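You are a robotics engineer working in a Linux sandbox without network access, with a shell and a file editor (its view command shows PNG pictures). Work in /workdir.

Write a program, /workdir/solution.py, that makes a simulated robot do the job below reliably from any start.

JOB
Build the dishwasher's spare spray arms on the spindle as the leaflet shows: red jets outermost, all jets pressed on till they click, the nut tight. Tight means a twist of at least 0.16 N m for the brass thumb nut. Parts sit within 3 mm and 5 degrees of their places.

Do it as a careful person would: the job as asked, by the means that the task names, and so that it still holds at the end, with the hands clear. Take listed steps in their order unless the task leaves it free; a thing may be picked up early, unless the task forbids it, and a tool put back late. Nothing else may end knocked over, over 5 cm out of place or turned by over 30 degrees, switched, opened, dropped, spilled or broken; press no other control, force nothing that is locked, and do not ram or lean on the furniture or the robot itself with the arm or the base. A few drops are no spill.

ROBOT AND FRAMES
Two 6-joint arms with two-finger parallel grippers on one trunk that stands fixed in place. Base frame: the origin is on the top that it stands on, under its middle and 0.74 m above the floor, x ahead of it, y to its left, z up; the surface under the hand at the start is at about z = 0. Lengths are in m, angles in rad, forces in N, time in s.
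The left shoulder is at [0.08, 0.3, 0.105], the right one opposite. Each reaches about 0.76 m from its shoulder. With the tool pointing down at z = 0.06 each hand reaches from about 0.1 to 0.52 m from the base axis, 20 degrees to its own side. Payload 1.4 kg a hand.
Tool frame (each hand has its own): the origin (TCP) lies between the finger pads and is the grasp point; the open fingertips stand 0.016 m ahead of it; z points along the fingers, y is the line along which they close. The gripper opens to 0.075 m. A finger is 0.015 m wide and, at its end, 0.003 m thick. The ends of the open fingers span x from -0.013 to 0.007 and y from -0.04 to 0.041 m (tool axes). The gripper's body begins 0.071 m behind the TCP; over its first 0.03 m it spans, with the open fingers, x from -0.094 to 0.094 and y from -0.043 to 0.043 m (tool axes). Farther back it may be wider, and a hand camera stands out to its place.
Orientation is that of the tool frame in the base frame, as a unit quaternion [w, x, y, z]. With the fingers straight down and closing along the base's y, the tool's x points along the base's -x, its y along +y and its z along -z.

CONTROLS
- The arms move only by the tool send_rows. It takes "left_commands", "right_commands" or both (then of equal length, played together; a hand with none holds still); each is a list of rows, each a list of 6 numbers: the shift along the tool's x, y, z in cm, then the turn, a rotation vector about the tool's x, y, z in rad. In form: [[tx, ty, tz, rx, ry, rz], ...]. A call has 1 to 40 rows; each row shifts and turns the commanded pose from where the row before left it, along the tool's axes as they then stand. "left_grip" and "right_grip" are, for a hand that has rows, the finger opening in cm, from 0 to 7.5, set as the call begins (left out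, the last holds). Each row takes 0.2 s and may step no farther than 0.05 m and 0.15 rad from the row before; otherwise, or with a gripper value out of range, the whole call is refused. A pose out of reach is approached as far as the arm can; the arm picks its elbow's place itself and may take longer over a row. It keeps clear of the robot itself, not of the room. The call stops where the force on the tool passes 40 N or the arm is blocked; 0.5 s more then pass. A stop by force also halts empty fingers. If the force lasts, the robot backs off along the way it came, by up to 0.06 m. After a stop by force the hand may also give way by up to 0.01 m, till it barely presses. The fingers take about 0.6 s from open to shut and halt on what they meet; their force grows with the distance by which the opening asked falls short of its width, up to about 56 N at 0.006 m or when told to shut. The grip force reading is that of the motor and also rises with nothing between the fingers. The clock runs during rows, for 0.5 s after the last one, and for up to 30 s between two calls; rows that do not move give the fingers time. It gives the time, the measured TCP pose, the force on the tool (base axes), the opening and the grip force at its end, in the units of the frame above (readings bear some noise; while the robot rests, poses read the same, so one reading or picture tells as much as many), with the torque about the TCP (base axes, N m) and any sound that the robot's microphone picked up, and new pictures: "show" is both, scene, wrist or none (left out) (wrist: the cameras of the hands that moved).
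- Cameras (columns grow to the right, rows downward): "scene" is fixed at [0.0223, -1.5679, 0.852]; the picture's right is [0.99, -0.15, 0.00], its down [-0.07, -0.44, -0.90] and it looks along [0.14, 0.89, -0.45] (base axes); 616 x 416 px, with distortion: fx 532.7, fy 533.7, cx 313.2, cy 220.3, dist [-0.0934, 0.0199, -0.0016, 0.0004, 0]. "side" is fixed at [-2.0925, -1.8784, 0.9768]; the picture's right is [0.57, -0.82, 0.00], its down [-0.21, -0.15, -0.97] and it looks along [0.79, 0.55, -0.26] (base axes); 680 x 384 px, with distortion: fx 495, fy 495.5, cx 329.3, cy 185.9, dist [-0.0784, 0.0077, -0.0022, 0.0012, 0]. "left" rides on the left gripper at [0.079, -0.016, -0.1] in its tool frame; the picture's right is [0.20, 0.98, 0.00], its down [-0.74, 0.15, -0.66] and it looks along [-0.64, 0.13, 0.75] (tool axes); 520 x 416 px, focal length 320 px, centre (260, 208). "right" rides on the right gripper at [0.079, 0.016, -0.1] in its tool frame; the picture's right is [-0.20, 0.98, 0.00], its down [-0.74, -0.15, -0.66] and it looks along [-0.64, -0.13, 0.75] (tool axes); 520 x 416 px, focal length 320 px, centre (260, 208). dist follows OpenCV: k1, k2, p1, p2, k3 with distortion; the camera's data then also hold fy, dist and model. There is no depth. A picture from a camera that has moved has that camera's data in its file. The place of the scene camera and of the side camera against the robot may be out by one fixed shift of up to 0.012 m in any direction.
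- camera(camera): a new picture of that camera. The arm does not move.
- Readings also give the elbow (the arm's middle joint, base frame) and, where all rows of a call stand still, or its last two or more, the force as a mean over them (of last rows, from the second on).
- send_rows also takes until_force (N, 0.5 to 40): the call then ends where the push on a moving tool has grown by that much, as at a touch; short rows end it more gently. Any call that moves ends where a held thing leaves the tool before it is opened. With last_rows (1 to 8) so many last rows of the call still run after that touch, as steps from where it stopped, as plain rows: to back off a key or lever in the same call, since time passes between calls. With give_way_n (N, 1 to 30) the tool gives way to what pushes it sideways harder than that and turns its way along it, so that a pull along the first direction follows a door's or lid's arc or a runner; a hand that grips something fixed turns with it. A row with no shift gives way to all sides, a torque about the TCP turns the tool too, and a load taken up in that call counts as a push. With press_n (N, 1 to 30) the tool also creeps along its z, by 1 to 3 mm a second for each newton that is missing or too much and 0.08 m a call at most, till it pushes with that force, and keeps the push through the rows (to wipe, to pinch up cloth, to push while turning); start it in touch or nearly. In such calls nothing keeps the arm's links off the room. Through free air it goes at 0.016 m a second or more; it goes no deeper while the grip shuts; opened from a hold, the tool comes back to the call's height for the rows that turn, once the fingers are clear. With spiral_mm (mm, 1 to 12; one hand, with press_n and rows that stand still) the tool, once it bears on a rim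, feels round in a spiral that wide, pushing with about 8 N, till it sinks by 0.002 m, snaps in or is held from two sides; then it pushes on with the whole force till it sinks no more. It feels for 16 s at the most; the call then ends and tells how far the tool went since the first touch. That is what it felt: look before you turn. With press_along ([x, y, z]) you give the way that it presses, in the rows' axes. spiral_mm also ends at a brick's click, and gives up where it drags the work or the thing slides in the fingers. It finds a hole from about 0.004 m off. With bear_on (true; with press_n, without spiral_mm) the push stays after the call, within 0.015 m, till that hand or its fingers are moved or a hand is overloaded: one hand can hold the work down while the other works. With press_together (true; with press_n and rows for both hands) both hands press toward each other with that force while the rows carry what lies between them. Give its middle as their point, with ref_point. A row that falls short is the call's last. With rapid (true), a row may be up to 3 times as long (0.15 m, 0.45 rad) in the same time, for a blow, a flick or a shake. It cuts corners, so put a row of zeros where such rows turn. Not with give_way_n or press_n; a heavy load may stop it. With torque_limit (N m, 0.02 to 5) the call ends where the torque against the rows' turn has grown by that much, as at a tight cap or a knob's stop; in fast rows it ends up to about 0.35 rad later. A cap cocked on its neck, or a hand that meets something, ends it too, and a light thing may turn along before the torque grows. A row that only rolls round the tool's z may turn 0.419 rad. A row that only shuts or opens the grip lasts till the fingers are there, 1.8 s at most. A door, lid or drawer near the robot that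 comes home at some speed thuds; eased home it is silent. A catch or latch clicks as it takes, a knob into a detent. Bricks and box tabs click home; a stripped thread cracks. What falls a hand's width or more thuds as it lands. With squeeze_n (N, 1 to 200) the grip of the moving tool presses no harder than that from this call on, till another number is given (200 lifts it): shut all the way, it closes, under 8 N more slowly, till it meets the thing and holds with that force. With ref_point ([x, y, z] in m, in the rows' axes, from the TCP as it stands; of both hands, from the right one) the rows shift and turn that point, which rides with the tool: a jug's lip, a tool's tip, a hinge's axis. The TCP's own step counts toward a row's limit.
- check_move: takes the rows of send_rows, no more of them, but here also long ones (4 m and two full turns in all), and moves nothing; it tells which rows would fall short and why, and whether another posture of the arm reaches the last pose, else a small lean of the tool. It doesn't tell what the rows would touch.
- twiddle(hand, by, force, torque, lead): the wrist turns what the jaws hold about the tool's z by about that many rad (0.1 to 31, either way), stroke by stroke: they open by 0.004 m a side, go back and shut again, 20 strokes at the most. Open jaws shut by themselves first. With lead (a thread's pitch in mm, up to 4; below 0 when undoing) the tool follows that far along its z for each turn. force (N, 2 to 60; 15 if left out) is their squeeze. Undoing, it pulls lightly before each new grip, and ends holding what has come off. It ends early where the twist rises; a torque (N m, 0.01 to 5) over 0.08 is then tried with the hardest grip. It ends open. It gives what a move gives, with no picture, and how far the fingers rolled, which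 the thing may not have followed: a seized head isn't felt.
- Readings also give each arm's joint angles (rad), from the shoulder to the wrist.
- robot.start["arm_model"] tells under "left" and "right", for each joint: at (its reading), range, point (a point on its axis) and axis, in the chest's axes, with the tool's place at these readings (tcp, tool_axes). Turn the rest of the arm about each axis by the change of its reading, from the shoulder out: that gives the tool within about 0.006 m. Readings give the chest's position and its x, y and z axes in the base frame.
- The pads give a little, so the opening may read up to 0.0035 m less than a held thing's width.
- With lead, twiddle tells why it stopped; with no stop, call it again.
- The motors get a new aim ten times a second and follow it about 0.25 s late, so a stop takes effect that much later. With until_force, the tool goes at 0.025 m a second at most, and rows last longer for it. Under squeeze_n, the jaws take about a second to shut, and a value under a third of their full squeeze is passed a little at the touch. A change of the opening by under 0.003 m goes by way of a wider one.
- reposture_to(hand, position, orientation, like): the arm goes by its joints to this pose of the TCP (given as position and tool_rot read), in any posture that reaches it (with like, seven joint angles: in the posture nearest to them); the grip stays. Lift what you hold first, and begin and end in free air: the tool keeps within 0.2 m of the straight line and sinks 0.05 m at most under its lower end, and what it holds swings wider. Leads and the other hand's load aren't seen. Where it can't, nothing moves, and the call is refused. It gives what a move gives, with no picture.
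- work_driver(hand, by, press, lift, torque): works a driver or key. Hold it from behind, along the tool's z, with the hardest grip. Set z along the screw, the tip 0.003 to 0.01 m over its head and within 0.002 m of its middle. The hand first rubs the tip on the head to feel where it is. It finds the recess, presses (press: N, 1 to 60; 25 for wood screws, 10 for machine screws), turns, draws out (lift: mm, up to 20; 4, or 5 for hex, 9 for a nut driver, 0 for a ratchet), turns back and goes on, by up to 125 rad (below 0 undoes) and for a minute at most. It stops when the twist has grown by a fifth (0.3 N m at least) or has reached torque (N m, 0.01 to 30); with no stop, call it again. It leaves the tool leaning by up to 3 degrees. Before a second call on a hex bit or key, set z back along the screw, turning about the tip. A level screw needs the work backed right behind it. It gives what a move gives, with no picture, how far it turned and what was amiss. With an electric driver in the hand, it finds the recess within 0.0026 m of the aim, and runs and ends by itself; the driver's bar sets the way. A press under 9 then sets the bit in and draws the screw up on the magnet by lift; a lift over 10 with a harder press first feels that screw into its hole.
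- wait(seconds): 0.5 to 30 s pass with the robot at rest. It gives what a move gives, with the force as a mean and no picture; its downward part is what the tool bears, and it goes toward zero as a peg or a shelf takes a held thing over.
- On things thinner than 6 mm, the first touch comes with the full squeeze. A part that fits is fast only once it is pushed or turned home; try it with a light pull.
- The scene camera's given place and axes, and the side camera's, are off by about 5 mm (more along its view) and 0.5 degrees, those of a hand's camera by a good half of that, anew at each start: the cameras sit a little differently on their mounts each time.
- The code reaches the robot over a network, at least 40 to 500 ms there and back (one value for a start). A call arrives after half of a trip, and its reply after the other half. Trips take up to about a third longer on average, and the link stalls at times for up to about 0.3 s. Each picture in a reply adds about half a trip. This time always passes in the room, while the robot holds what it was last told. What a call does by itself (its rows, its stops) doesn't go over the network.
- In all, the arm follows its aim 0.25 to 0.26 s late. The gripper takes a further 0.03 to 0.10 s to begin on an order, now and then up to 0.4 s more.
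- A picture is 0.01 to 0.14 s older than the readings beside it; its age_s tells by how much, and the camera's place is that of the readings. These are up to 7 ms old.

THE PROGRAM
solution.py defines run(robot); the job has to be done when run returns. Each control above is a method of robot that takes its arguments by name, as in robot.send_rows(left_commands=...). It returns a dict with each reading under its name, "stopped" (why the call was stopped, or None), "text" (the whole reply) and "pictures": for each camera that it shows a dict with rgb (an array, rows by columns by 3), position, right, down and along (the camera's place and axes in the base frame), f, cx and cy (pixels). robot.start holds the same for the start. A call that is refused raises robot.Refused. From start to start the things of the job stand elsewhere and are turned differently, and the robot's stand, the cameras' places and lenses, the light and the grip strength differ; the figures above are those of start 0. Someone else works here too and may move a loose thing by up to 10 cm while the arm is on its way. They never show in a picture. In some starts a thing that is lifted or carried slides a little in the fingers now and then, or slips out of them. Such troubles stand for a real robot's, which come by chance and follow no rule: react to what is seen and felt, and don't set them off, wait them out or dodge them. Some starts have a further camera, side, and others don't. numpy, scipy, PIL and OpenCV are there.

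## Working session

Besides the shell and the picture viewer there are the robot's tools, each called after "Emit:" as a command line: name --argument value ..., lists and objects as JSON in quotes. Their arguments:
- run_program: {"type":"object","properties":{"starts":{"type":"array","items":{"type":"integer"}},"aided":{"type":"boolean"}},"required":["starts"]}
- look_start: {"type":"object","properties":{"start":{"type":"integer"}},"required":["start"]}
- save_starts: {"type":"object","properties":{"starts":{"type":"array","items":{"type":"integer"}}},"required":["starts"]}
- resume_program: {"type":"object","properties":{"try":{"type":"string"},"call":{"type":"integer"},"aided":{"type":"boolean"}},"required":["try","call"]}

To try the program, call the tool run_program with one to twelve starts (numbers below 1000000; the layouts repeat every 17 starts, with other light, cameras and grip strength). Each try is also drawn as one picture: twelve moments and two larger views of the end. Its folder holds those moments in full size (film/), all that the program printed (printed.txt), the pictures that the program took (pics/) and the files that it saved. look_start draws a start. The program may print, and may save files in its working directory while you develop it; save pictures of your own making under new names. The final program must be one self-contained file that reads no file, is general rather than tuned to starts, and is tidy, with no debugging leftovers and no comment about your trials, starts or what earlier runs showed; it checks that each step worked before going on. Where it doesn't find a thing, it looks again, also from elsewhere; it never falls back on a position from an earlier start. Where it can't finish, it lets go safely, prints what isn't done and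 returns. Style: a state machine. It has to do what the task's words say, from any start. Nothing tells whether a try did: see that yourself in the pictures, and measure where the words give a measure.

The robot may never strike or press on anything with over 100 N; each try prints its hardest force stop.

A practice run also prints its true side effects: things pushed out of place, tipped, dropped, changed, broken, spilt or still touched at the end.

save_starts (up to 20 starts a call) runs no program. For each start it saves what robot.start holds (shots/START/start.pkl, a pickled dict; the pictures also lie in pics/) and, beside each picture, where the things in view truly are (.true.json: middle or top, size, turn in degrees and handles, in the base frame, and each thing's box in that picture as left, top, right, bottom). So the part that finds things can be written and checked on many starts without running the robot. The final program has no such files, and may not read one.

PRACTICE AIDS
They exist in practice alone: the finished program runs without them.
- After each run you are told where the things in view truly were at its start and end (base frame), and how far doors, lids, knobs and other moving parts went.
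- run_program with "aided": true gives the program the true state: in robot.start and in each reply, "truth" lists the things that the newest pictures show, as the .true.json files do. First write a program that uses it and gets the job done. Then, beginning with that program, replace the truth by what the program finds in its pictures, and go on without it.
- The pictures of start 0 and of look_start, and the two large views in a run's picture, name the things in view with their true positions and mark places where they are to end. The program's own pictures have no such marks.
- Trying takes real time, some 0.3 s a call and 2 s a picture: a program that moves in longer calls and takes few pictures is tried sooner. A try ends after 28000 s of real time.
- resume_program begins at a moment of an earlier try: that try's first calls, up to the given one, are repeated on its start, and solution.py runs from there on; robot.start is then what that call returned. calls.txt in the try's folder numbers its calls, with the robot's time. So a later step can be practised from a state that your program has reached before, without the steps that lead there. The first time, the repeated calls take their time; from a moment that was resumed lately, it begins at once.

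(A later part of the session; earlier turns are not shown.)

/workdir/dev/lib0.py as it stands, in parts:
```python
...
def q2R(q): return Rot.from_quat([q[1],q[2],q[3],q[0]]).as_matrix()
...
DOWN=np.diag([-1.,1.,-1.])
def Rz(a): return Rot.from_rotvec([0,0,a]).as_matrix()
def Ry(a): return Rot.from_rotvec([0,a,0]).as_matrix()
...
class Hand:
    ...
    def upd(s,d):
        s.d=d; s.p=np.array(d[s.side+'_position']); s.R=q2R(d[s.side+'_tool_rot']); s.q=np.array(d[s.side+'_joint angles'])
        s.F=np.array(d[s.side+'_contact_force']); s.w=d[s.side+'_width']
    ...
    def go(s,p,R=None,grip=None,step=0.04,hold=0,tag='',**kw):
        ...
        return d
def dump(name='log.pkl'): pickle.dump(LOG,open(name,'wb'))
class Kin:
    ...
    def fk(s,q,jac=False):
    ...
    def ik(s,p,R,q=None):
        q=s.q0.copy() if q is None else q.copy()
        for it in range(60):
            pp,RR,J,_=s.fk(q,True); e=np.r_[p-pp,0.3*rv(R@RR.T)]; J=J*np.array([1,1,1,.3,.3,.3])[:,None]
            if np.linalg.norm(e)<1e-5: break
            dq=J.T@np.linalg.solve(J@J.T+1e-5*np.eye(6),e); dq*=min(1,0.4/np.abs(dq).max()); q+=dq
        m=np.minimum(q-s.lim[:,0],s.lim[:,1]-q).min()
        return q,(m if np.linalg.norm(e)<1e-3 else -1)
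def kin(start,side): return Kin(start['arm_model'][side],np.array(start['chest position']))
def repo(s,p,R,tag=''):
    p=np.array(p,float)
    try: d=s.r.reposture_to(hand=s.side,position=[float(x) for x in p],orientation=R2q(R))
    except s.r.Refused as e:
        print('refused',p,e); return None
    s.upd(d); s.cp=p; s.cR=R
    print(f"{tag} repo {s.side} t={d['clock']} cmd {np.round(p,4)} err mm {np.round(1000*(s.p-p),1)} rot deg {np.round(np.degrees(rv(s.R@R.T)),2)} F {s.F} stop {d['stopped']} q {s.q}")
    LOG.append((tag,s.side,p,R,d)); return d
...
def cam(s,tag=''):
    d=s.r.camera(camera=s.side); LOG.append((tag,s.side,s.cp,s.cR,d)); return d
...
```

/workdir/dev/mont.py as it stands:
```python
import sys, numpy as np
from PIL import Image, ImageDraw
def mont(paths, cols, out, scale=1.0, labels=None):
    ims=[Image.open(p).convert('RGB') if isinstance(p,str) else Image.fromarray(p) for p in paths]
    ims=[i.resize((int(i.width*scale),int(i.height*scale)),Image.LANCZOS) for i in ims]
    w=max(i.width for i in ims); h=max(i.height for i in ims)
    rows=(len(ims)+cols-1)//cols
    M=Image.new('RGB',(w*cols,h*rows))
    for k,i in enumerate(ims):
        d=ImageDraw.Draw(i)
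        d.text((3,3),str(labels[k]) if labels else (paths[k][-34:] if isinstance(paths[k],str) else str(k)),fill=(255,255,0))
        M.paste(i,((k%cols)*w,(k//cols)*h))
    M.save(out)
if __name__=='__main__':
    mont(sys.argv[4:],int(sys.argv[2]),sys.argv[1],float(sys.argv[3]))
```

Emit:
run_program --starts '[9]'

```text
start 9: the program ran to its end; ended at 29 s after 36 calls; force stops 0; side effects: none; picture: runs/004_start9/film.png
truly, at the start (base frame, m): slide ring middle [0.454, 0.255, 0.008], turned 77.0 degrees; wide wash arm middle [0.14, 0.075, 0.013], turned -96.0 degrees; spacer bush middle [0.503, -0.366, 0.011], turned 35.0 degrees; thin rinse arm middle [0.508, -0.31, 0.013], turned -177.0 degrees; brass thumb nut middle [0.297, -0.047, 0.011], turned -104.0 degrees; wash jet middle [0.317, 0.088, 0.011], turned -45.0 degrees; wash jet middle [0.505, 0.083, 0.011], turned 117.0 degrees; wash jet middle [0.527, 0.22, 0.01], turned 12.0 degrees; wash jet middle [0.507, -0.084, 0.011], turned -112.0 degrees; drive jet middle [0.382, 0.014, 0.011], turned 24.0 degrees; drive jet middle [0.5, -0.126, 0.011], turned 40.0 degrees; rinse jet middle [0.367, -0.237, 0.011], turned 134.0 degrees; rinse jet middle [0.34, -0.171, 0.011], turned -174.0 degrees; rinse jet middle [0.231, -0.303, 0.011], turned 158.0 degrees; rinse jet middle [0.169, -0.264, 0.008], turned -123.0 degrees; push pin middle [0.409, 0.385, 0.024], turned -90.0 degrees
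truly, at the end (base frame, m): slide ring middle [0.454, 0.255, 0.008], turned 77.0 degrees; wide wash arm middle [0.14, 0.075, 0.013], turned -96.0 degrees; spacer bush middle [0.503, -0.366, 0.011], turned 35.0 degrees; thin rinse arm middle [0.508, -0.31, 0.013], turned -177.0 degrees; brass thumb nut middle [0.297, -0.047, 0.011], turned -104.0 degrees; wash jet middle [0.317, 0.088, 0.011], turned -45.0 degrees; wash jet middle [0.505, 0.083, 0.011], turned 117.0 degrees; wash jet middle [0.527, 0.22, 0.01], turned 12.0 degrees; wash jet middle [0.507, -0.084, 0.011], turned -112.0 degrees; drive jet middle [0.382, 0.014, 0.011], turned 24.0 degrees; drive jet middle [0.5, -0.126, 0.011], turned 40.0 degrees; rinse jet middle [0.34, -0.171, 0.011], turned -174.0 degrees; rinse jet middle [0.231, -0.303, 0.011], turned 158.0 degrees; rinse jet middle [0.169, -0.264, 0.008], turned -123.0 degrees; push pin middle [0.309, 0.385, 0.024], turned -90.0 degrees; push pin middle [0.259, 0.385, 0.024], turned -90.0 degrees
2.3] stop None q [ 0.002 -0.131  0.     1.826  1.21   1.602  0.021]
margin 0.5682902354949516 [0.53446858 0.41947431 0.91293871 0.96759976 1.70899774 0.12253135]
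 repo right t=15.7 cmd [ 0.5  -0.06  0.27] err mm [ -8.5   8.  -10.7] rot deg [-0.71  2.29  2.74] F [-0.3  0.9 -2.1] stop None q [0.546 0.428 0.    0.923 0.988 1.676 0.106]
margin 0.9197187230381583 [0.56062207 0.24568045 1.44076184 0.61617128 1.72847604 0.14017707]
 repo right t=17.2 cmd [ 0.48 -0.06  0.2 ] err mm [ -3.9  -4.5 -18.1] rot deg [-2.2   3.73  0.65] F [7.  3.8 3.6] stop None q [0.553 0.279 0.    1.429 0.668 1.714 0.127]
margin 1.1294294327696273 [0.58915086 0.17753083 1.72186745 0.40646057 1.74966924 0.15954837]
 repo right t=18.7 cmd [ 0.46 -0.06  0.15] err mm [ -5.   -3.7 -16.5] rot deg [-2.27  3.61  0.85] F [6.3 3.7 1.8] stop None q [0.585 0.211 0.    1.709 0.461 1.735 0.147]
margin 0.6467740401836828 [ 0.3229954   0.23675264  1.16584065  0.88911596  1.55047142 -0.01782172]
 repo right t=20.4 cmd [ 0.5  -0.15  0.27] err mm [ 7.7 -1.3 15.9] rot deg [ 1.32 -4.   -1.83] F [-4.2 -1.1 -2.9] stop None q [0.323 0.216 0.    1.175 0.829 1.574 0.002]
margin 0.9606980294602843 [ 0.34112527  0.08878012  1.62757629  0.57519197  1.56409064 -0.00585401]
 repo right t=21.9 cmd [ 0.48 -0.15  0.2 ] err mm [ -4.8  -3.6 -13.7] rot deg [-1.23  3.74 -0.08] F [6.1 0.9 2.8] stop None q [ 0.335  0.117  0.     1.613  0.632  1.559 -0.009]
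margin 1.1542845409550204 [0.36131761 0.01883958 1.90004546 0.3726749  1.57926029 0.00747284]
 repo right t=23.4 cmd [ 0.46 -0.15  0.15] err mm [ -6.   -3.5 -14.7] rot deg [-1.42  3.76  0.61] F [5.6 0.7 0.8] stop None q [ 0.354  0.047  0.     1.89   0.426  1.567 -0.005]
margin 0.24348180439969203 [0.63730838 0.44000307 1.20925041 1.2924082  1.57821119 0.03654294]
 repo right t=25.1 cmd [ 0.37 -0.07  0.14] err mm [7.4 5.1 0. ] rot deg [ 1.45 -2.42  0.79] F [-6.  -4.5 -3.7] stop None q [0.639 0.426 0.    1.234 1.232 1.58  0.024]
margin 0.9657554578665208 [ 0.67763576 -0.19094299  2.08857454  0.54537966  1.6207498   0.05942328]
 repo right t=26.9 cmd [ 0.33 -0.09  0.13] err mm [-4.8 -4.9 -4. ] rot deg [-1.62  2.31  0.61] F [3.6 1.3 2.3] stop None q [ 0.67  -0.178  0.     2.072  0.599  1.607  0.047]
margin 0.5387569589179542 [ 0.6810027  -0.34081953  2.51557304  0.06837145  1.63417875  0.05042576]
 repo right t=28.4 cmd [ 0.32 -0.1   0.08] err mm [ -7.   -6.1 -10.1] rot deg [-2.06  3.38  0.06] F [4.  2.3 1.2] stop None q [ 0.674 -0.326  0.     2.505  0.133  1.621  0.052]
taken
```

```bash
cd /workdir; ls runs/004_start9/pics/*png | tr '\n' ' '; python3 - <<'E'
import sys,glob; sys.path.insert(0,'dev')
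from mont import mont
import numpy as np
from PIL import Image
f=sorted(glob.glob('runs/004_start9/pics/0*_left.png'))[1:10]
mont([np.array(Image.open(x).convert('RGB'))[::-1,::-1].copy() for x in f],3,'pics/m1.png',1.2,[x[-14:] for x in f])
f=sorted(glob.glob('runs/004_start9/pics/0*_right.png'))[1:]
mont([np.array(Image.open(x).convert('RGB'))[::-1,::-1].copy() for x in f],3,'pics/m2.png',1.2,[x[-14:] for x in f])
E
```

```text
runs/004_start9/pics/000_left.png runs/004_start9/pics/000_right.png runs/004_start9/pics/000_scene.png runs/004_start9/pics/000_side.png runs/004_start9/pics/002_left.png runs/004_start9/pics/004_left.png runs/004_start9/pics/006_left.png runs/004_start9/pics/009_left.png runs/004_start9/pics/011_left.png runs/004_start9/pics/013_left.png runs/004_start9/pics/015_left.png runs/004_start9/pics/018_left.png runs/004_start9/pics/020_left.png runs/004_start9/pics/022_right.png runs/004_start9/pics/024_right.png runs/004_start9/pics/027_right.png runs/004_start9/pics/029_right.png runs/004_start9/pics/031_right.png runs/004_start9/pics/034_right.png runs/004_start9/pics/036_right.png runs/004_start9/pics/038_right.png runs/004_start9/pics/040_right.png 
```

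View /workdir/pics/m1.png

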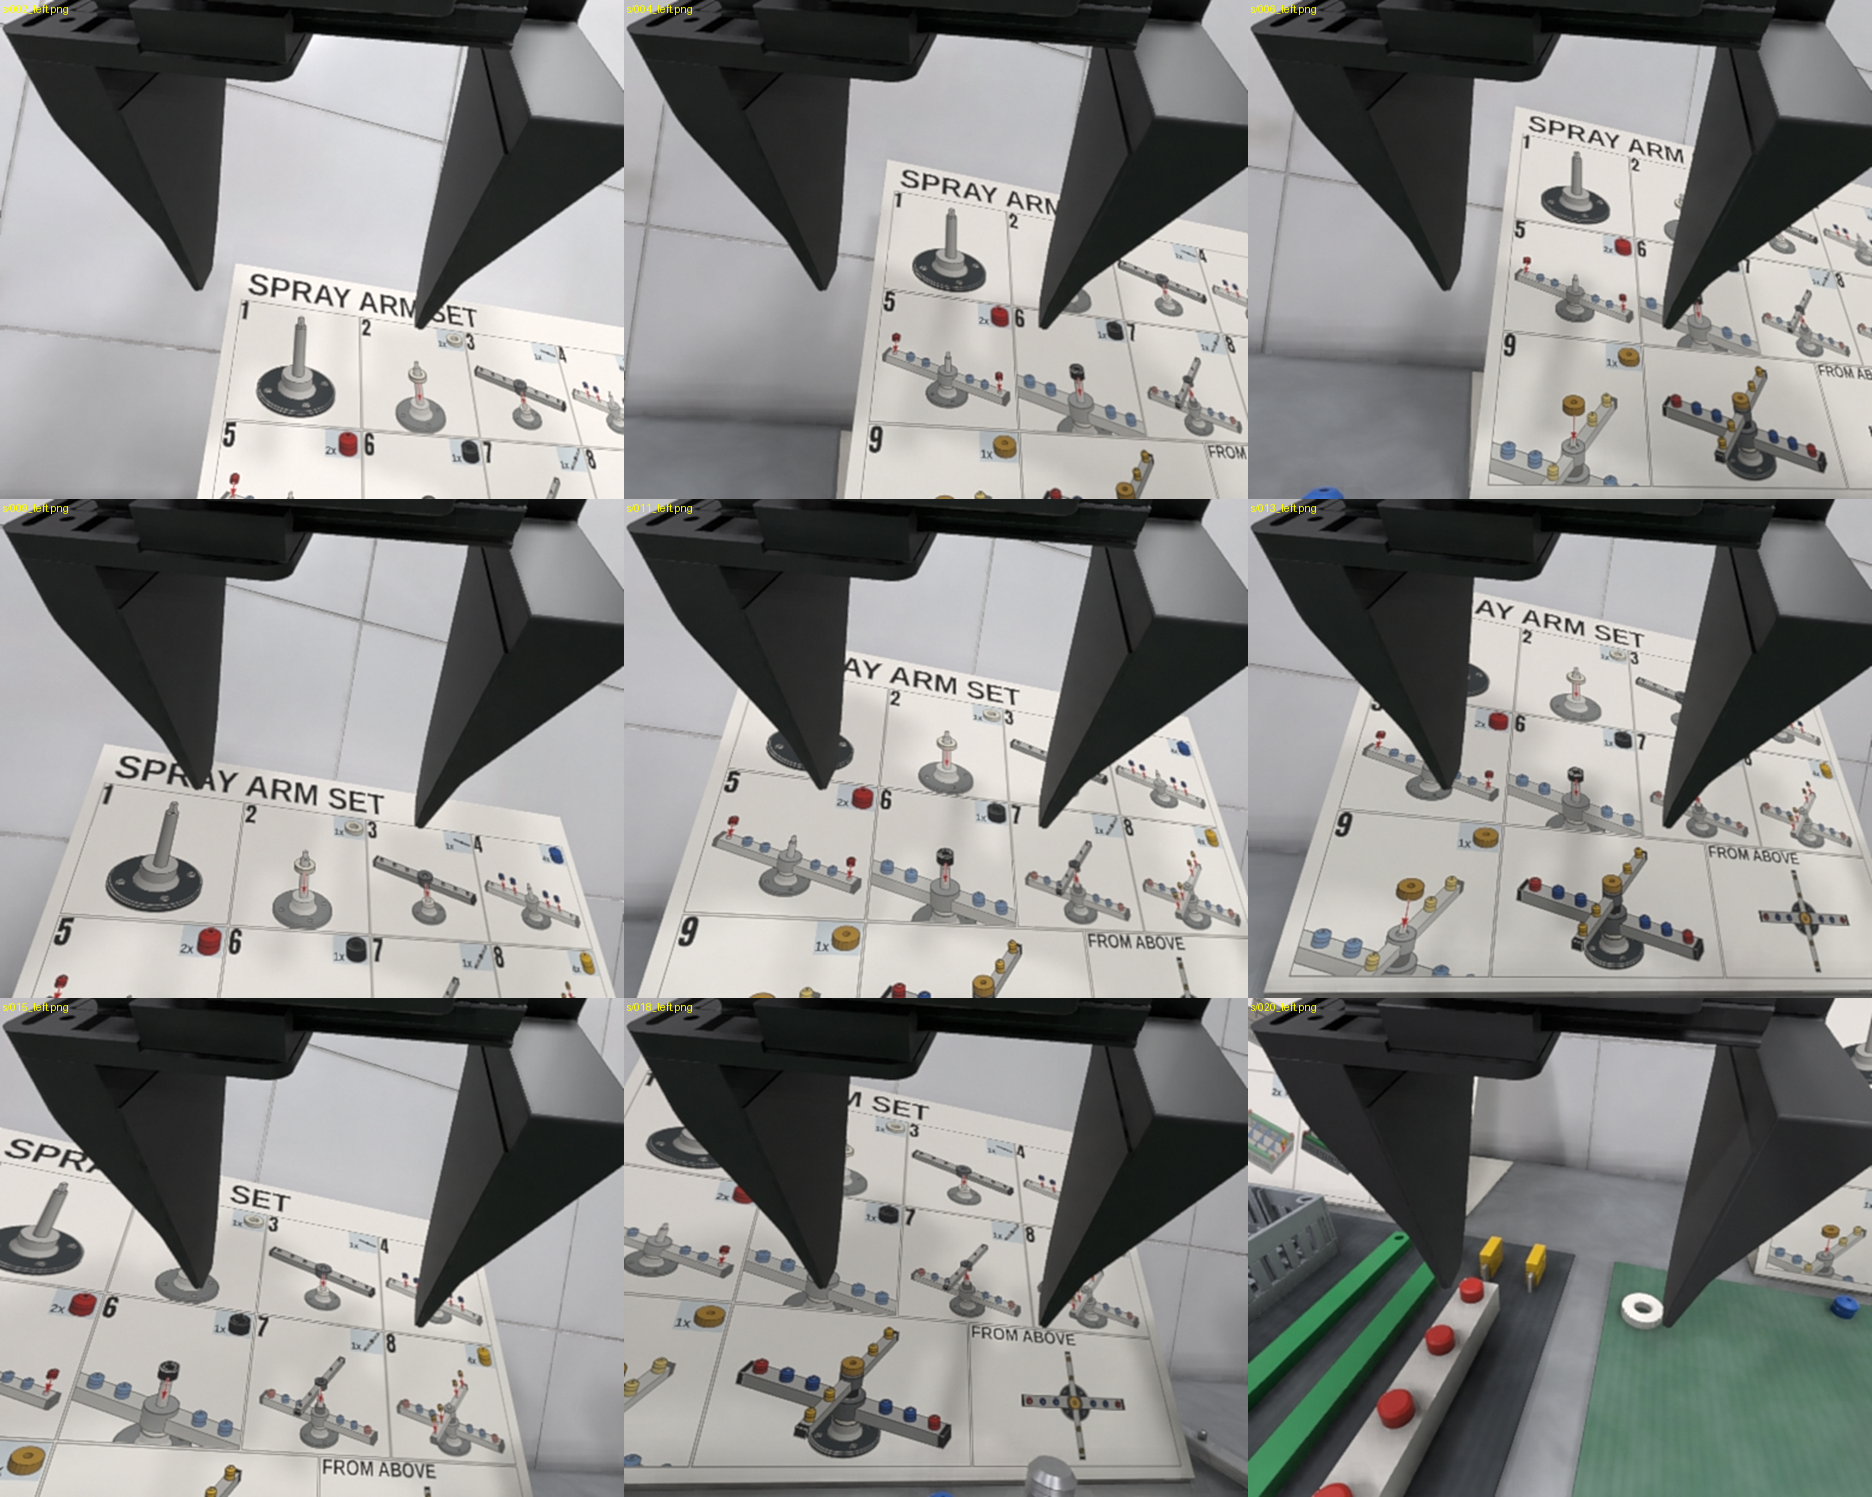

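View /workdir/pics/m2.png

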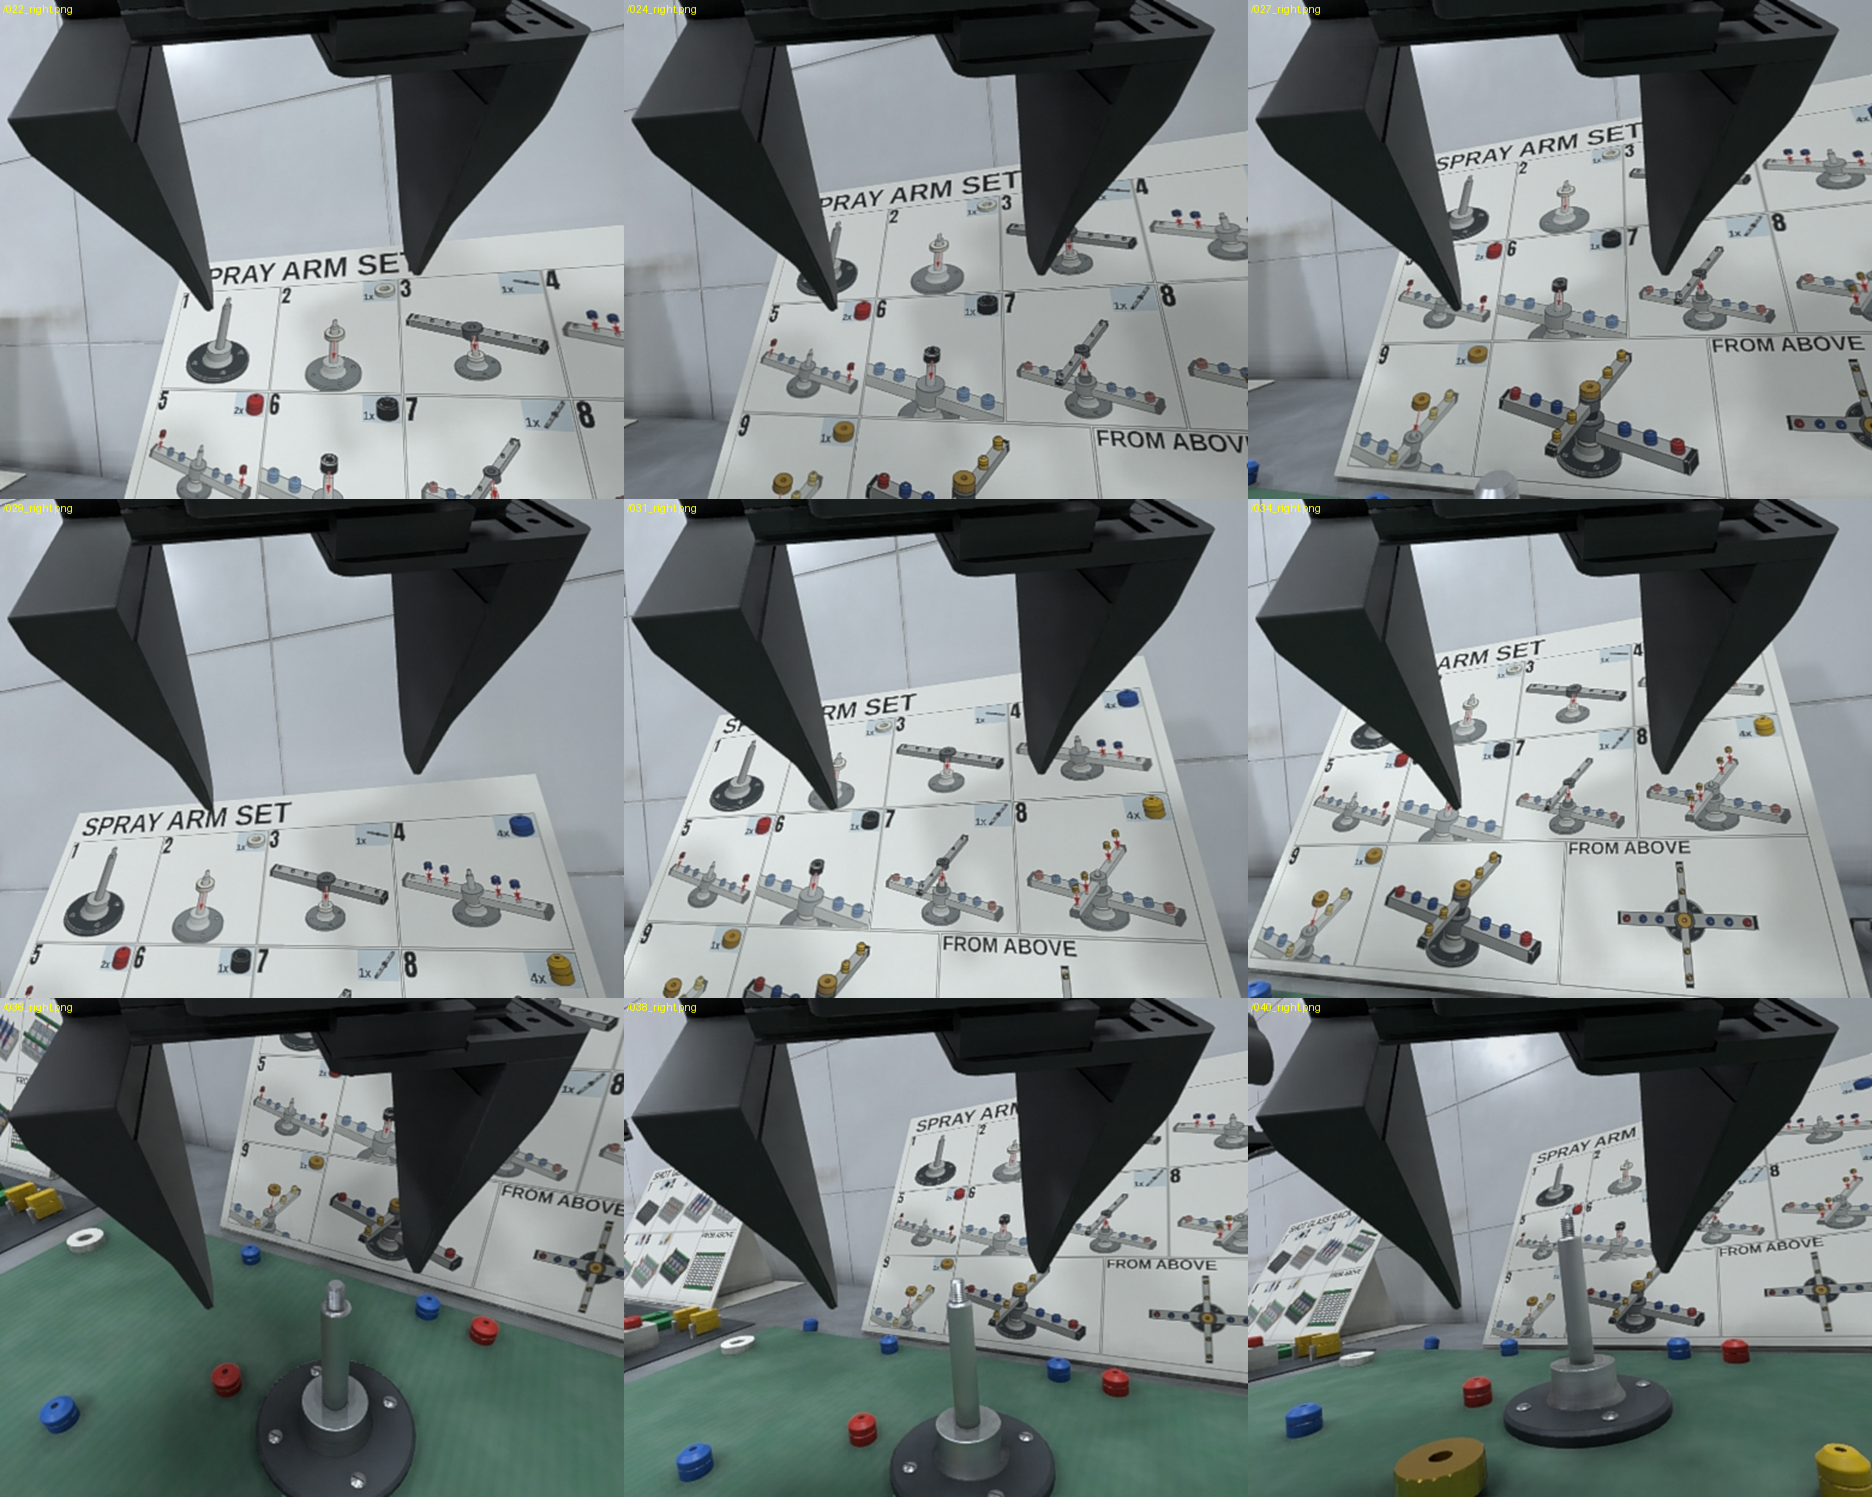

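```bash
cd /workdir
cat dev/lib0.py > solution.py; cat >> solution.py <<'E'
def run(robot):
    H=Hand(robot,'right'); K=kin(robot.start,'right')
    import io,contextlib
    p0=np.array([0.36,-0.2,0.10]); R0=Rz(0.3)@DOWN
    H.repo(p0,R0)
    q0,_=K.ik(p0,R0)
    out=[]
    def rec(tag):
        qc,_=K.ik(H.cp,H.cR,q0); qm,_=K.ik(H.p,H.R,q0); out.append((tag,H.d['clock'],qc,H.q[K.idx],qm,H.cp,H.p,H.F,H.d['right_wrist_torque']))
    def goq(q,tag,**kw):
        p,R=K.fk(q)
        with contextlib.redirect_stdout(io.StringIO()): H.go(p,R,**kw)
        rec(tag)
    rec('start')
    for i in range(3): H.upd(robot.wait(seconds=3)); rec('wait')
    amp=np.array([0.025,0.05,0.03,0.09,0.06,0.06])
    for s in list(np.arange(0,1.01,0.1))+list(np.arange(0.9,-1.01,-0.1))+list(np.arange(-0.9,0.01,0.1)):
        goq(q0+amp*s,'tri')
    for i in range(2): H.upd(robot.wait(seconds=5)); rec('wait')
    for j in range(6):
        for s in (1,0.5,0,-0.5,-1,0):
            q=q0.copy(); q[j]+=s*amp[j]*1.5; goq(q,'j%d'%j)
    for ax in range(3):
        for s in list(range(0,20,2))+list(range(20,-21,-2))+list(range(-18,1,2)):
            p=p0.copy(); p[ax]+=s*0.001
            with contextlib.redirect_stdout(io.StringIO()): H.go(p,R0)
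            rec('c%d'%ax)
    pickle.dump(out,open('out.pkl','wb'))
E
```

```text
(no output)
```

Emit:
run_program --starts '[9]'

```text
start 9: the program ran to its end; ended at 212 s after 206 calls; force stops 0; side effects: none; picture: runs/005_start9/film.png
truly, at the start (base frame, m): slide ring middle [0.454, 0.255, 0.008], turned 77.0 degrees; wide wash arm middle [0.14, 0.075, 0.013], turned -96.0 degrees; spacer bush middle [0.503, -0.366, 0.011], turned 35.0 degrees; thin rinse arm middle [0.508, -0.31, 0.013], turned -177.0 degrees; brass thumb nut middle [0.297, -0.047, 0.011], turned -104.0 degrees; wash jet middle [0.317, 0.088, 0.011], turned -45.0 degrees; wash jet middle [0.505, 0.083, 0.011], turned 117.0 degrees; wash jet middle [0.527, 0.22, 0.01], turned 12.0 degrees; wash jet middle [0.507, -0.084, 0.011], turned -112.0 degrees; drive jet middle [0.382, 0.014, 0.011], turned 24.0 degrees; drive jet middle [0.5, -0.126, 0.011], turned 40.0 degrees; rinse jet middle [0.367, -0.237, 0.011], turned 134.0 degrees; rinse jet middle [0.34, -0.171, 0.011], turned -174.0 degrees; rinse jet middle [0.231, -0.303, 0.011], turned 158.0 degrees; rinse jet middle [0.169, -0.264, 0.008], turned -123.0 degrees; push pin middle [0.409, 0.385, 0.024], turned -90.0 degrees
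truly, at the end (base frame, m): slide ring middle [0.454, 0.255, 0.008], turned 77.0 degrees; wide wash arm middle [0.14, 0.075, 0.013], turned -96.0 degrees; spacer bush middle [0.503, -0.366, 0.011], turned 35.0 degrees; thin rinse arm middle [0.508, -0.31, 0.013], turned -177.0 degrees; brass thumb nut middle [0.297, -0.047, 0.011], turned -104.0 degrees; wash jet middle [0.317, 0.088, 0.011], turned -45.0 degrees; wash jet middle [0.505, 0.083, 0.011], turned 117.0 degrees; wash jet middle [0.527, 0.22, 0.01], turned 12.0 degrees; wash jet middle [0.507, -0.084, 0.011], turned -112.0 degrees; drive jet middle [0.382, 0.014, 0.011], turned 24.0 degrees; drive jet middle [0.5, -0.126, 0.011], turned 40.0 degrees; rinse jet middle [0.367, -0.237, 0.011], turned 134.0 degrees; rinse jet middle [0.34, -0.171, 0.011], turned -174.0 degrees; rinse jet middle [0.231, -0.303, 0.011], turned 158.0 degrees; rinse jet middle [0.169, -0.264, 0.008], turned -123.0 degrees; push pin middle [0.409, 0.385, 0.024], turned -90.0 degrees
 repo right t=1.1 cmd [ 0.36 -0.2   0.1 ] err mm [-3.8  1.9 -2.6] rot deg [-0.2   2.06  0.89] F [6.9 3.1 1.9] stop None q [0.325 0.363 0.    1.511 1.302 1.562 0.01 ]
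```

```bash
cd /workdir; python3 -c "import matplotlib; print(matplotlib.__version__)"; python3 - <<'E'
import pickle,numpy as np,glob
np.set_printoptions(precision=1,suppress=True,linewidth=200)
o=pickle.load(open(sorted(glob.glob('runs/*/out.pkl'))[-1],'rb'))
q0=o[0][2]; p0=o[0][5]
for i,x in enumerate(o):
    if x[0][0]!='c' and (x[0]!='tri' or i%2==0): print(x[0],x[1],np.round((x[2]-q0)*1000).astype(int),np.round((x[3]-q0)*1000).astype(int))
for x in o[::2]:
    if x[0][0]=='c': print(x[0],(x[5]-p0)*1000,(x[6]-p0)*1000,x[7])
E
```

```text
start 1.1 [0 0 0 0 0 0] [  6  22 -11  24  -9  -9]
wait 4.8 [0 0 0 0 0 0] [  6  20 -11  12  -7  -9]
wait 8.5 [0 0 0 0 0 0] [ 6 20 -9 12 -7 -9]
wait 12.2 [0 0 0 0 0 0] [ 6 20 -9 12 -7 -9]
tri 13.1 [0 0 0 0 0 0] [ 6 20 -9 12 -7 -9]
tri 15.0 [ 5 10  6 18 12 12] [ 6 19  0 12  2  2]
tri 17.1 [10 20 12 36 24 24] [ 9 19 10 19 12 14]
tri 19.1 [15 30 18 54 36 36] [11 20 12 40 26 26]
tri 20.9 [20 40 24 72 48 48] [14 20 17 57 36 37]
tri 22.8 [25 50 30 90 60 60] [20 33 21 76 49 49]
tri 24.6 [20 40 24 72 48 48] [18 33 23 75 49 49]
tri 26.5 [15 30 18 54 36 36] [16 33 23 62 47 47]
tri 28.4 [10 20 12 36 24 24] [14 33 23 45 33 37]
tri 30.4 [ 5 10  6 18 12 12] [11 33 19 31 21 18]
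tri 32.2 [0 0 0 0 0 0] [ 6 26 14 14 10  9]
tri 34.2 [ -5 -10  -6 -18 -12 -12] [ 2 10 10 -9 -2  0]
tri 36.2 [-10 -20 -12 -36 -24 -24] [ -5   5   2 -21 -16 -16]
tri 38.0 [-15 -30 -18 -54 -36 -36] [ -7  -6  -5 -37 -26 -26]
tri 40.0 [-20 -40 -24 -72 -48 -48] [-12 -16 -11 -56 -35 -38]
tri 41.9 [-25 -50 -30 -90 -60 -60] [-17 -29 -12 -77 -47 -49]
tri 43.8 [-20 -40 -24 -72 -48 -48] [-17 -30 -14 -77 -47 -49]
tri 45.7 [-15 -30 -18 -54 -36 -36] [-14 -30 -14 -67 -42 -47]
tri 47.5 [-10 -20 -12 -36 -24 -24] [-12 -30 -14 -49 -33 -33]
tri 49.4 [ -5 -10  -6 -18 -12 -12] [-10 -23 -14 -32 -23 -26]
tri 51.3 [0 0 0 0 0 0] [ -7 -18  -7 -16  -9 -10]
wait 57.0 [0 0 0 0 0 0] [ -5 -18  -5 -16  -7  -9]
wait 62.7 [0 0 0 0 0 0] [ -5 -18  -4 -16  -7  -9]
j0 63.6 [38  0  0  0  0  0] [ 34 -11  -4  -7  -7 -10]
j0 64.6 [19  0  0  0  0  0] [28 -9 -4 -6 -5 -9]
j0 65.5 [0 0 0 0 0 0] [ 6 -9 -4 -6 -7 -7]
j0 66.4 [-19   0   0   0   0   0] [-15  -9  -4  -6  -7  -7]
j0 67.4 [-38   0   0   0   0   0] [-33  -8  -5  -6  -5  -5]
j0 68.3 [0 0 0 0 0 0] [-8 -9 -4 -6 -7 -7]
j1 69.3 [ 0 75  0  0  0  0] [-5 66 -4 -2 -5 -7]
j1 70.2 [ 0 37  0  0  0  0] [-5 64 -2 -2 -5 -7]
j1 71.1 [0 0 0 0 0 0] [-7 20  0 -6 -7 -7]
j1 72.0 [  0 -38   0   0   0   0] [ -5 -22   2  -9  -5  -7]
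j1 73.0 [  0 -75   0   0   0   0] [ -7 -58   5  -9  -7  -7]
j1 73.9 [0 0 0 0 0 0] [ -5 -11   0  -6  -5  -7]
j2 74.8 [ 0  0 45  0  0  0] [-5 -8 28 -4 -5 -7]
j2 75.8 [ 0  0 23  0  0  0] [-3 -8 31 -6 -5 -7]
j2 76.7 [0 0 0 0 0 0] [-3 -8 10 -2 -5 -7]
j2 77.6 [  0   0 -22   0   0   0] [ -3  -6 -12  -2  -5  -7]
j2 78.6 [  0   0 -45   0   0   0] [ -3  -6 -33  -2  -7  -7]
j2 79.5 [0 0 0 0 0 0] [-3 -8 -7 -4 -5 -7]
j3 80.7 [  0   0   0 135   0   0] [ -3  -6  -7 118  -4  -9]
j3 81.7 [ 0  0  0 68  0  0] [-3 -6 -7 85 -4 -5]
j3 82.6 [0 0 0 0 0 0] [-3 -6 -5 19 -5 -5]
j3 83.5 [  0   0   0 -67   0   0] [ -1  -6  -7 -49  -7  -5]
j3 84.5 [   0    0    0 -135    0    0] [  -1   -6   -5 -114   -7   -3]
j3 85.6 [0 0 0 0 0 0] [ -1  -6  -5 -25  -4  -5]
j4 86.7 [ 0  0  0  0 90  0] [ -1  -8  -5 -13  73  -5]
j4 87.6 [ 0  0  0  0 45  0] [-1 -6 -5 -9 57 -5]
j4 88.5 [0 0 0 0 0 0] [-1 -6 -5 -9 16 -5]
j4 89.4 [  0   0   0   0 -45   0] [ -1  -6  -5  -9 -30  -5]
j4 90.4 [  0   0   0   0 -90   0] [ -1  -6  -5  -7 -74  -5]
j4 91.3 [0 0 0 0 0 0] [ -1  -6  -5  -9 -21  -5]
j5 92.3 [ 0  0  0  0  0 90] [-1 -6 -5 -9 -9 67]
j5 93.2 [ 0  0  0  0  0 45] [-1 -6 -5 -7 -5 61]
j5 94.1 [0 0 0 0 0 0] [-3 -6 -5 -7 -7 18]
j5 95.1 [  0   0   0   0   0 -45] [ -3  -6  -5  -7  -7 -26]
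j5 96.0 [  0   0   0   0   0 -90] [ -3  -6  -5  -7  -7 -75]
j5 96.9 [0 0 0 0 0 0] [ -3  -6  -5  -7  -7 -26]
c0 [2. 0. 0.] [3.3 0.5 2.7] [-3.5 -1.3 -0.4]
c0 [6. 0. 0.] [4.7 0.5 1.1] [-7.1 -1.8 -3.2]
c0 [10.  0.  0.] [8.2 0.9 0.3] [-5.5 -1.9 -1.8]
c0 [14.  0.  0.] [12.   2.1  1.2] [-7.4 -1.3 -2.5]
c0 [18.  0.  0.] [15.2  2.3  1. ] [-6.8 -1.4 -3.1]
c0 [18.  0.  0.] [18.2  2.9  1.4] [-2.9 -0.8 -0.6]
c0 [14.  0.  0.] [17.7  2.8  1. ] [3.  1.4 1.5]
c0 [10.  0.  0.] [12.3  1.4 -3.4] [5.7 1.9 1.6]
c0 [6. 0. 0.] [ 7.4  0.5 -4.4] [7.4 2.3 1.3]
c0 [2. 0. 0.] [ 3.2 -0.5 -4. ] [6.6 1.6 1.9]
c0 [-2.  0.  0.] [-0.3 -1.2 -4.4] [6.5 1.3 1.3]
c0 [-6.  0.  0.] [-4.1 -1.8 -3.2] [7.6 1.3 2.2]
c0 [-10.   0.   0.] [-8.1 -1.5 -3.7] [6.9 2.2 1.7]
c0 [-14.   0.   0.] [-13.   -1.6  -2.9] [7.  1.4 1.6]
c0 [-18.   0.   0.] [-16.7  -1.8  -3. ] [7.1 0.9 0.8]
c0 [-18.   0.   0.] [-18.8  -1.2  -3. ] [ 4.6 -0.1  0.7]
c0 [-14.   0.   0.] [-18.5  -1.5  -2.9] [-2.3 -1.7 -2.3]
c0 [-10.   0.   0.] [-14.3  -0.5  -0.2] [-4.5 -1.6 -1.6]
c0 [-6.  0.  0.] [-9.7  0.3  1. ] [-6.6 -1.9 -2.8]
c0 [-2.  0.  0.] [-5.4  1.9  1.2] [-8.  -2.  -2.8]
c1 [0. 0. 0.] [-3.2  2.5  0.8] [-6.8 -1.6 -2.5]
c1 [0. 4. 0.] [-1.6  4.   0.8] [-6.5 -2.9 -2.6]
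c1 [0. 8. 0.] [-0.2  5.7  1.6] [-5.8 -2.6 -2.1]
c1 [ 0. 12.  0.] [-0.6  9.8  1.6] [-5.8 -3.6 -2.5]
c1 [ 0. 16.  0.] [-0.9 13.3  1.1] [-6.6 -3.7 -2.4]
c1 [ 0. 20.  0.] [-0.3 17.3  1.5] [-6.4 -3.6 -2.9]
c1 [ 0. 16.  0.] [ 0.  16.8  1.5] [-3.7 -1.6 -2. ]
c1 [ 0. 12.  0.] [ 0.3 15.7  1.5] [-2.6  0.  -0.5]
c1 [0. 8. 0.] [ 1.6 12.3  1.1] [0.4 2.3 1.4]
c1 [0. 4. 0.] [2.7 8.8 1.1] [3.3 2.4 2. ]
c1 [0. 0. 0.] [ 2.1  4.7 -0.3] [4.4 1.3 1.6]
c1 [ 0. -4.  0.] [ 1.8  0.  -1.9] [4.7 2.  1.5]
c1 [ 0. -8.  0.] [ 1.6 -3.7 -2.8] [5.3 3.  2.1]
c1 [  0. -12.   0.] [ 0.6 -8.5 -4.5] [5.7 3.6 0.7]
c1 [  0. -16.   0.] [  1.2 -11.9  -3.8] [7.6 2.7 0.8]
c1 [  0. -20.   0.] [  1.6 -15.9  -3.4] [5.2 2.4 2.2]
c1 [  0. -16.   0.] [  1.4 -15.5  -3.3] [5.9 2.2 1.9]
c1 [  0. -12.   0.] [  0.5 -13.9  -3.3] [ 3.1 -0.3 -0.5]
c1 [ 0. -8.  0.] [ -0.5 -10.3  -3.5] [ 1.4 -0.4 -0.5]
c1 [ 0. -4.  0.] [-1.6 -6.5 -3.3] [-1.6 -1.8 -0.3]
c1 [0. 0. 0.] [-2.5 -3.3 -3. ] [-2.7 -1.7 -2. ]
c2 [0. 0. 2.] [-1.7 -2.9 -1.8] [-3.4 -1.6 -2.6]
c2 [0. 0. 6.] [-0.7 -2.1  0.9] [-3.5 -2.1 -3.1]
c2 [ 0.  0. 10.] [-0.9 -2.1  4.6] [-4.1 -2.6 -2.9]
c2 [ 0.  0. 14.] [ 0.2 -1.6  9. ] [-2.4 -1.8 -2.3]
c2 [ 0.  0. 18.] [-0.6 -1.8 12.6] [-3.4 -1.7 -2.8]
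c2 [ 0.  0. 18.] [-0.8 -1.9 15.3] [-2.  -1.7 -2.2]
c2 [ 0.  0. 14.] [-0.6 -1.7 15.2] [ 1.2 -0.1  1. ]
c2 [ 0.  0. 10.] [ 1.4 -1.  14.1] [3.2 0.4 2.5]
c2 [0. 0. 6.] [ 1.2 -0.8  9.3] [2.9 0.4 2.4]
c2 [0. 0. 2.] [ 1.5 -0.8  6.2] [3.3 1.1 2.2]
c2 [ 0.  0. -2.] [ 0.5 -1.   1.1] [3.9 0.4 2.9]
c2 [ 0.  0. -6.] [ 0.9 -0.6 -2.2] [1.8 1.3 2. ]
c2 [  0.   0. -10.] [ 1.5 -0.3 -5.1] [ 2.8 -0.4  2.1]
c2 [  0.   0. -14.] [ 1.  -0.6 -9.8] [ 1.7 -0.4  2.6]
c2 [  0.   0. -18.] [  0.8  -0.7 -13.1] [2.  0.4 2.8]
c2 [  0.   0. -18.] [  0.8  -0.6 -15.5] [ 0.5 -0.2  1.1]
c2 [  0.   0. -14.] [  0.6  -0.7 -15.3] [-3.7 -1.1 -0.8]
c2 [  0.   0. -10.] [ -0.4  -0.9 -13. ] [-4.1 -1.4 -2.5]
c2 [ 0.  0. -6.] [-1.1 -1.2 -9.6] [-3.8 -1.7 -2.6]
c2 [ 0.  0. -2.] [-0.2 -1.2 -5.6] [-4.  -1.7 -2.3]Traceback (most recent call last):
  File "<string>", line 1, in <module>
    import matplotlib; print(matplotlib.__version__)
    ^^^^^^^^^^^^^^^^^
ModuleNotFoundError: No module named 'matplotlib'
```

```bash
cd /workdir; cat >> dev/lib0.py <<'E'
def camtool(start,side):
    pic=start['pictures'][side]; R=q2R(start[side+'_tool_rot']); p=np.array(start[side+'_position'])
    Rc=np.array([pic['right'],pic['down'],pic['along']]).T
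    return R.T@(pic['position']-p), R.T@Rc
def aim(start,side,target,dist,elev,az,pix=(260,90)):
    """tool pose so that target is seen at pixel pix from dist, elevation elev (rad), tool heading az"""
    c,Rc=camtool(start,side); ray=Rc@np.array([(pix[0]-260)/320,(pix[1]-208)/320,1.]); ray/=np.linalg.norm(ray)
    a0=np.arctan2(-ray[0],ray[2]); tilt=(np.pi/2-elev)-a0
    R=Rz(az)@Ry(-tilt)@DOWN
    return np.array(target)-R@(c+dist*ray),R
E
cat dev/lib0.py > solution.py; cat >> solution.py <<'E'
def run(robot):
    Hs={s:Hand(robot,s) for s in ('left','right')}; Ks={s:kin(robot.start,s) for s in Hs}
    def view(side,t,dist,elev,daz=0,pix=(260,90),tag=''):
        H=Hs[side];K=Ks[side]
        az=np.arctan2(t[1]-K.pt[0][1],t[0]-K.pt[0][0])+daz
        p,R=aim(robot.start,side,t,dist,np.radians(elev),az,pix)
        q,m=K.ik(p,R)
        if m<0.02 or p[2]<0.045: print('skip',tag,p,m); return
        for _ in range(1):
            if H.repo(p,R,tag): H.cam(tag)
    def up(side,t): 
        K=Ks[side]; az=np.arctan2(t[1]-K.pt[0][1],t[0]-K.pt[0][0])
        Hs[side].repo([t[0],t[1],0.17],Rz(az)@Ry(-0.6)@DOWN)
    for side,tag,t in (('left','blue',[0.317,0.088,0.011]),('left','ring',[0.454,0.255,0.008]),('left','wide',[0.14,0.075,0.02]),('left','wide2',[0.15,0.17,0.02]),
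                       ('right','yellow',[0.367,-0.237,0.011]),('right','nut',[0.297,-0.047,0.011]),('right','thin',[0.508,-0.31,0.02]),('right','thin2',[0.42,-0.315,0.02]),('right','bush',[0.503,-0.366,0.011])):
        if tag=='yellow': up('left',[0.3,0.3])
        up(side,t)
        view(side,t,0.15,70,tag=tag,pix=(260,70))
        view(side,t,0.085,28,tag=tag,pix=(260,70))
        up(side,t)
    dump()
E
sed -i "s/def dump(name='log.pkl')/def dump(name='log.pkl')/" solution.py
```

```text
(no output)
```

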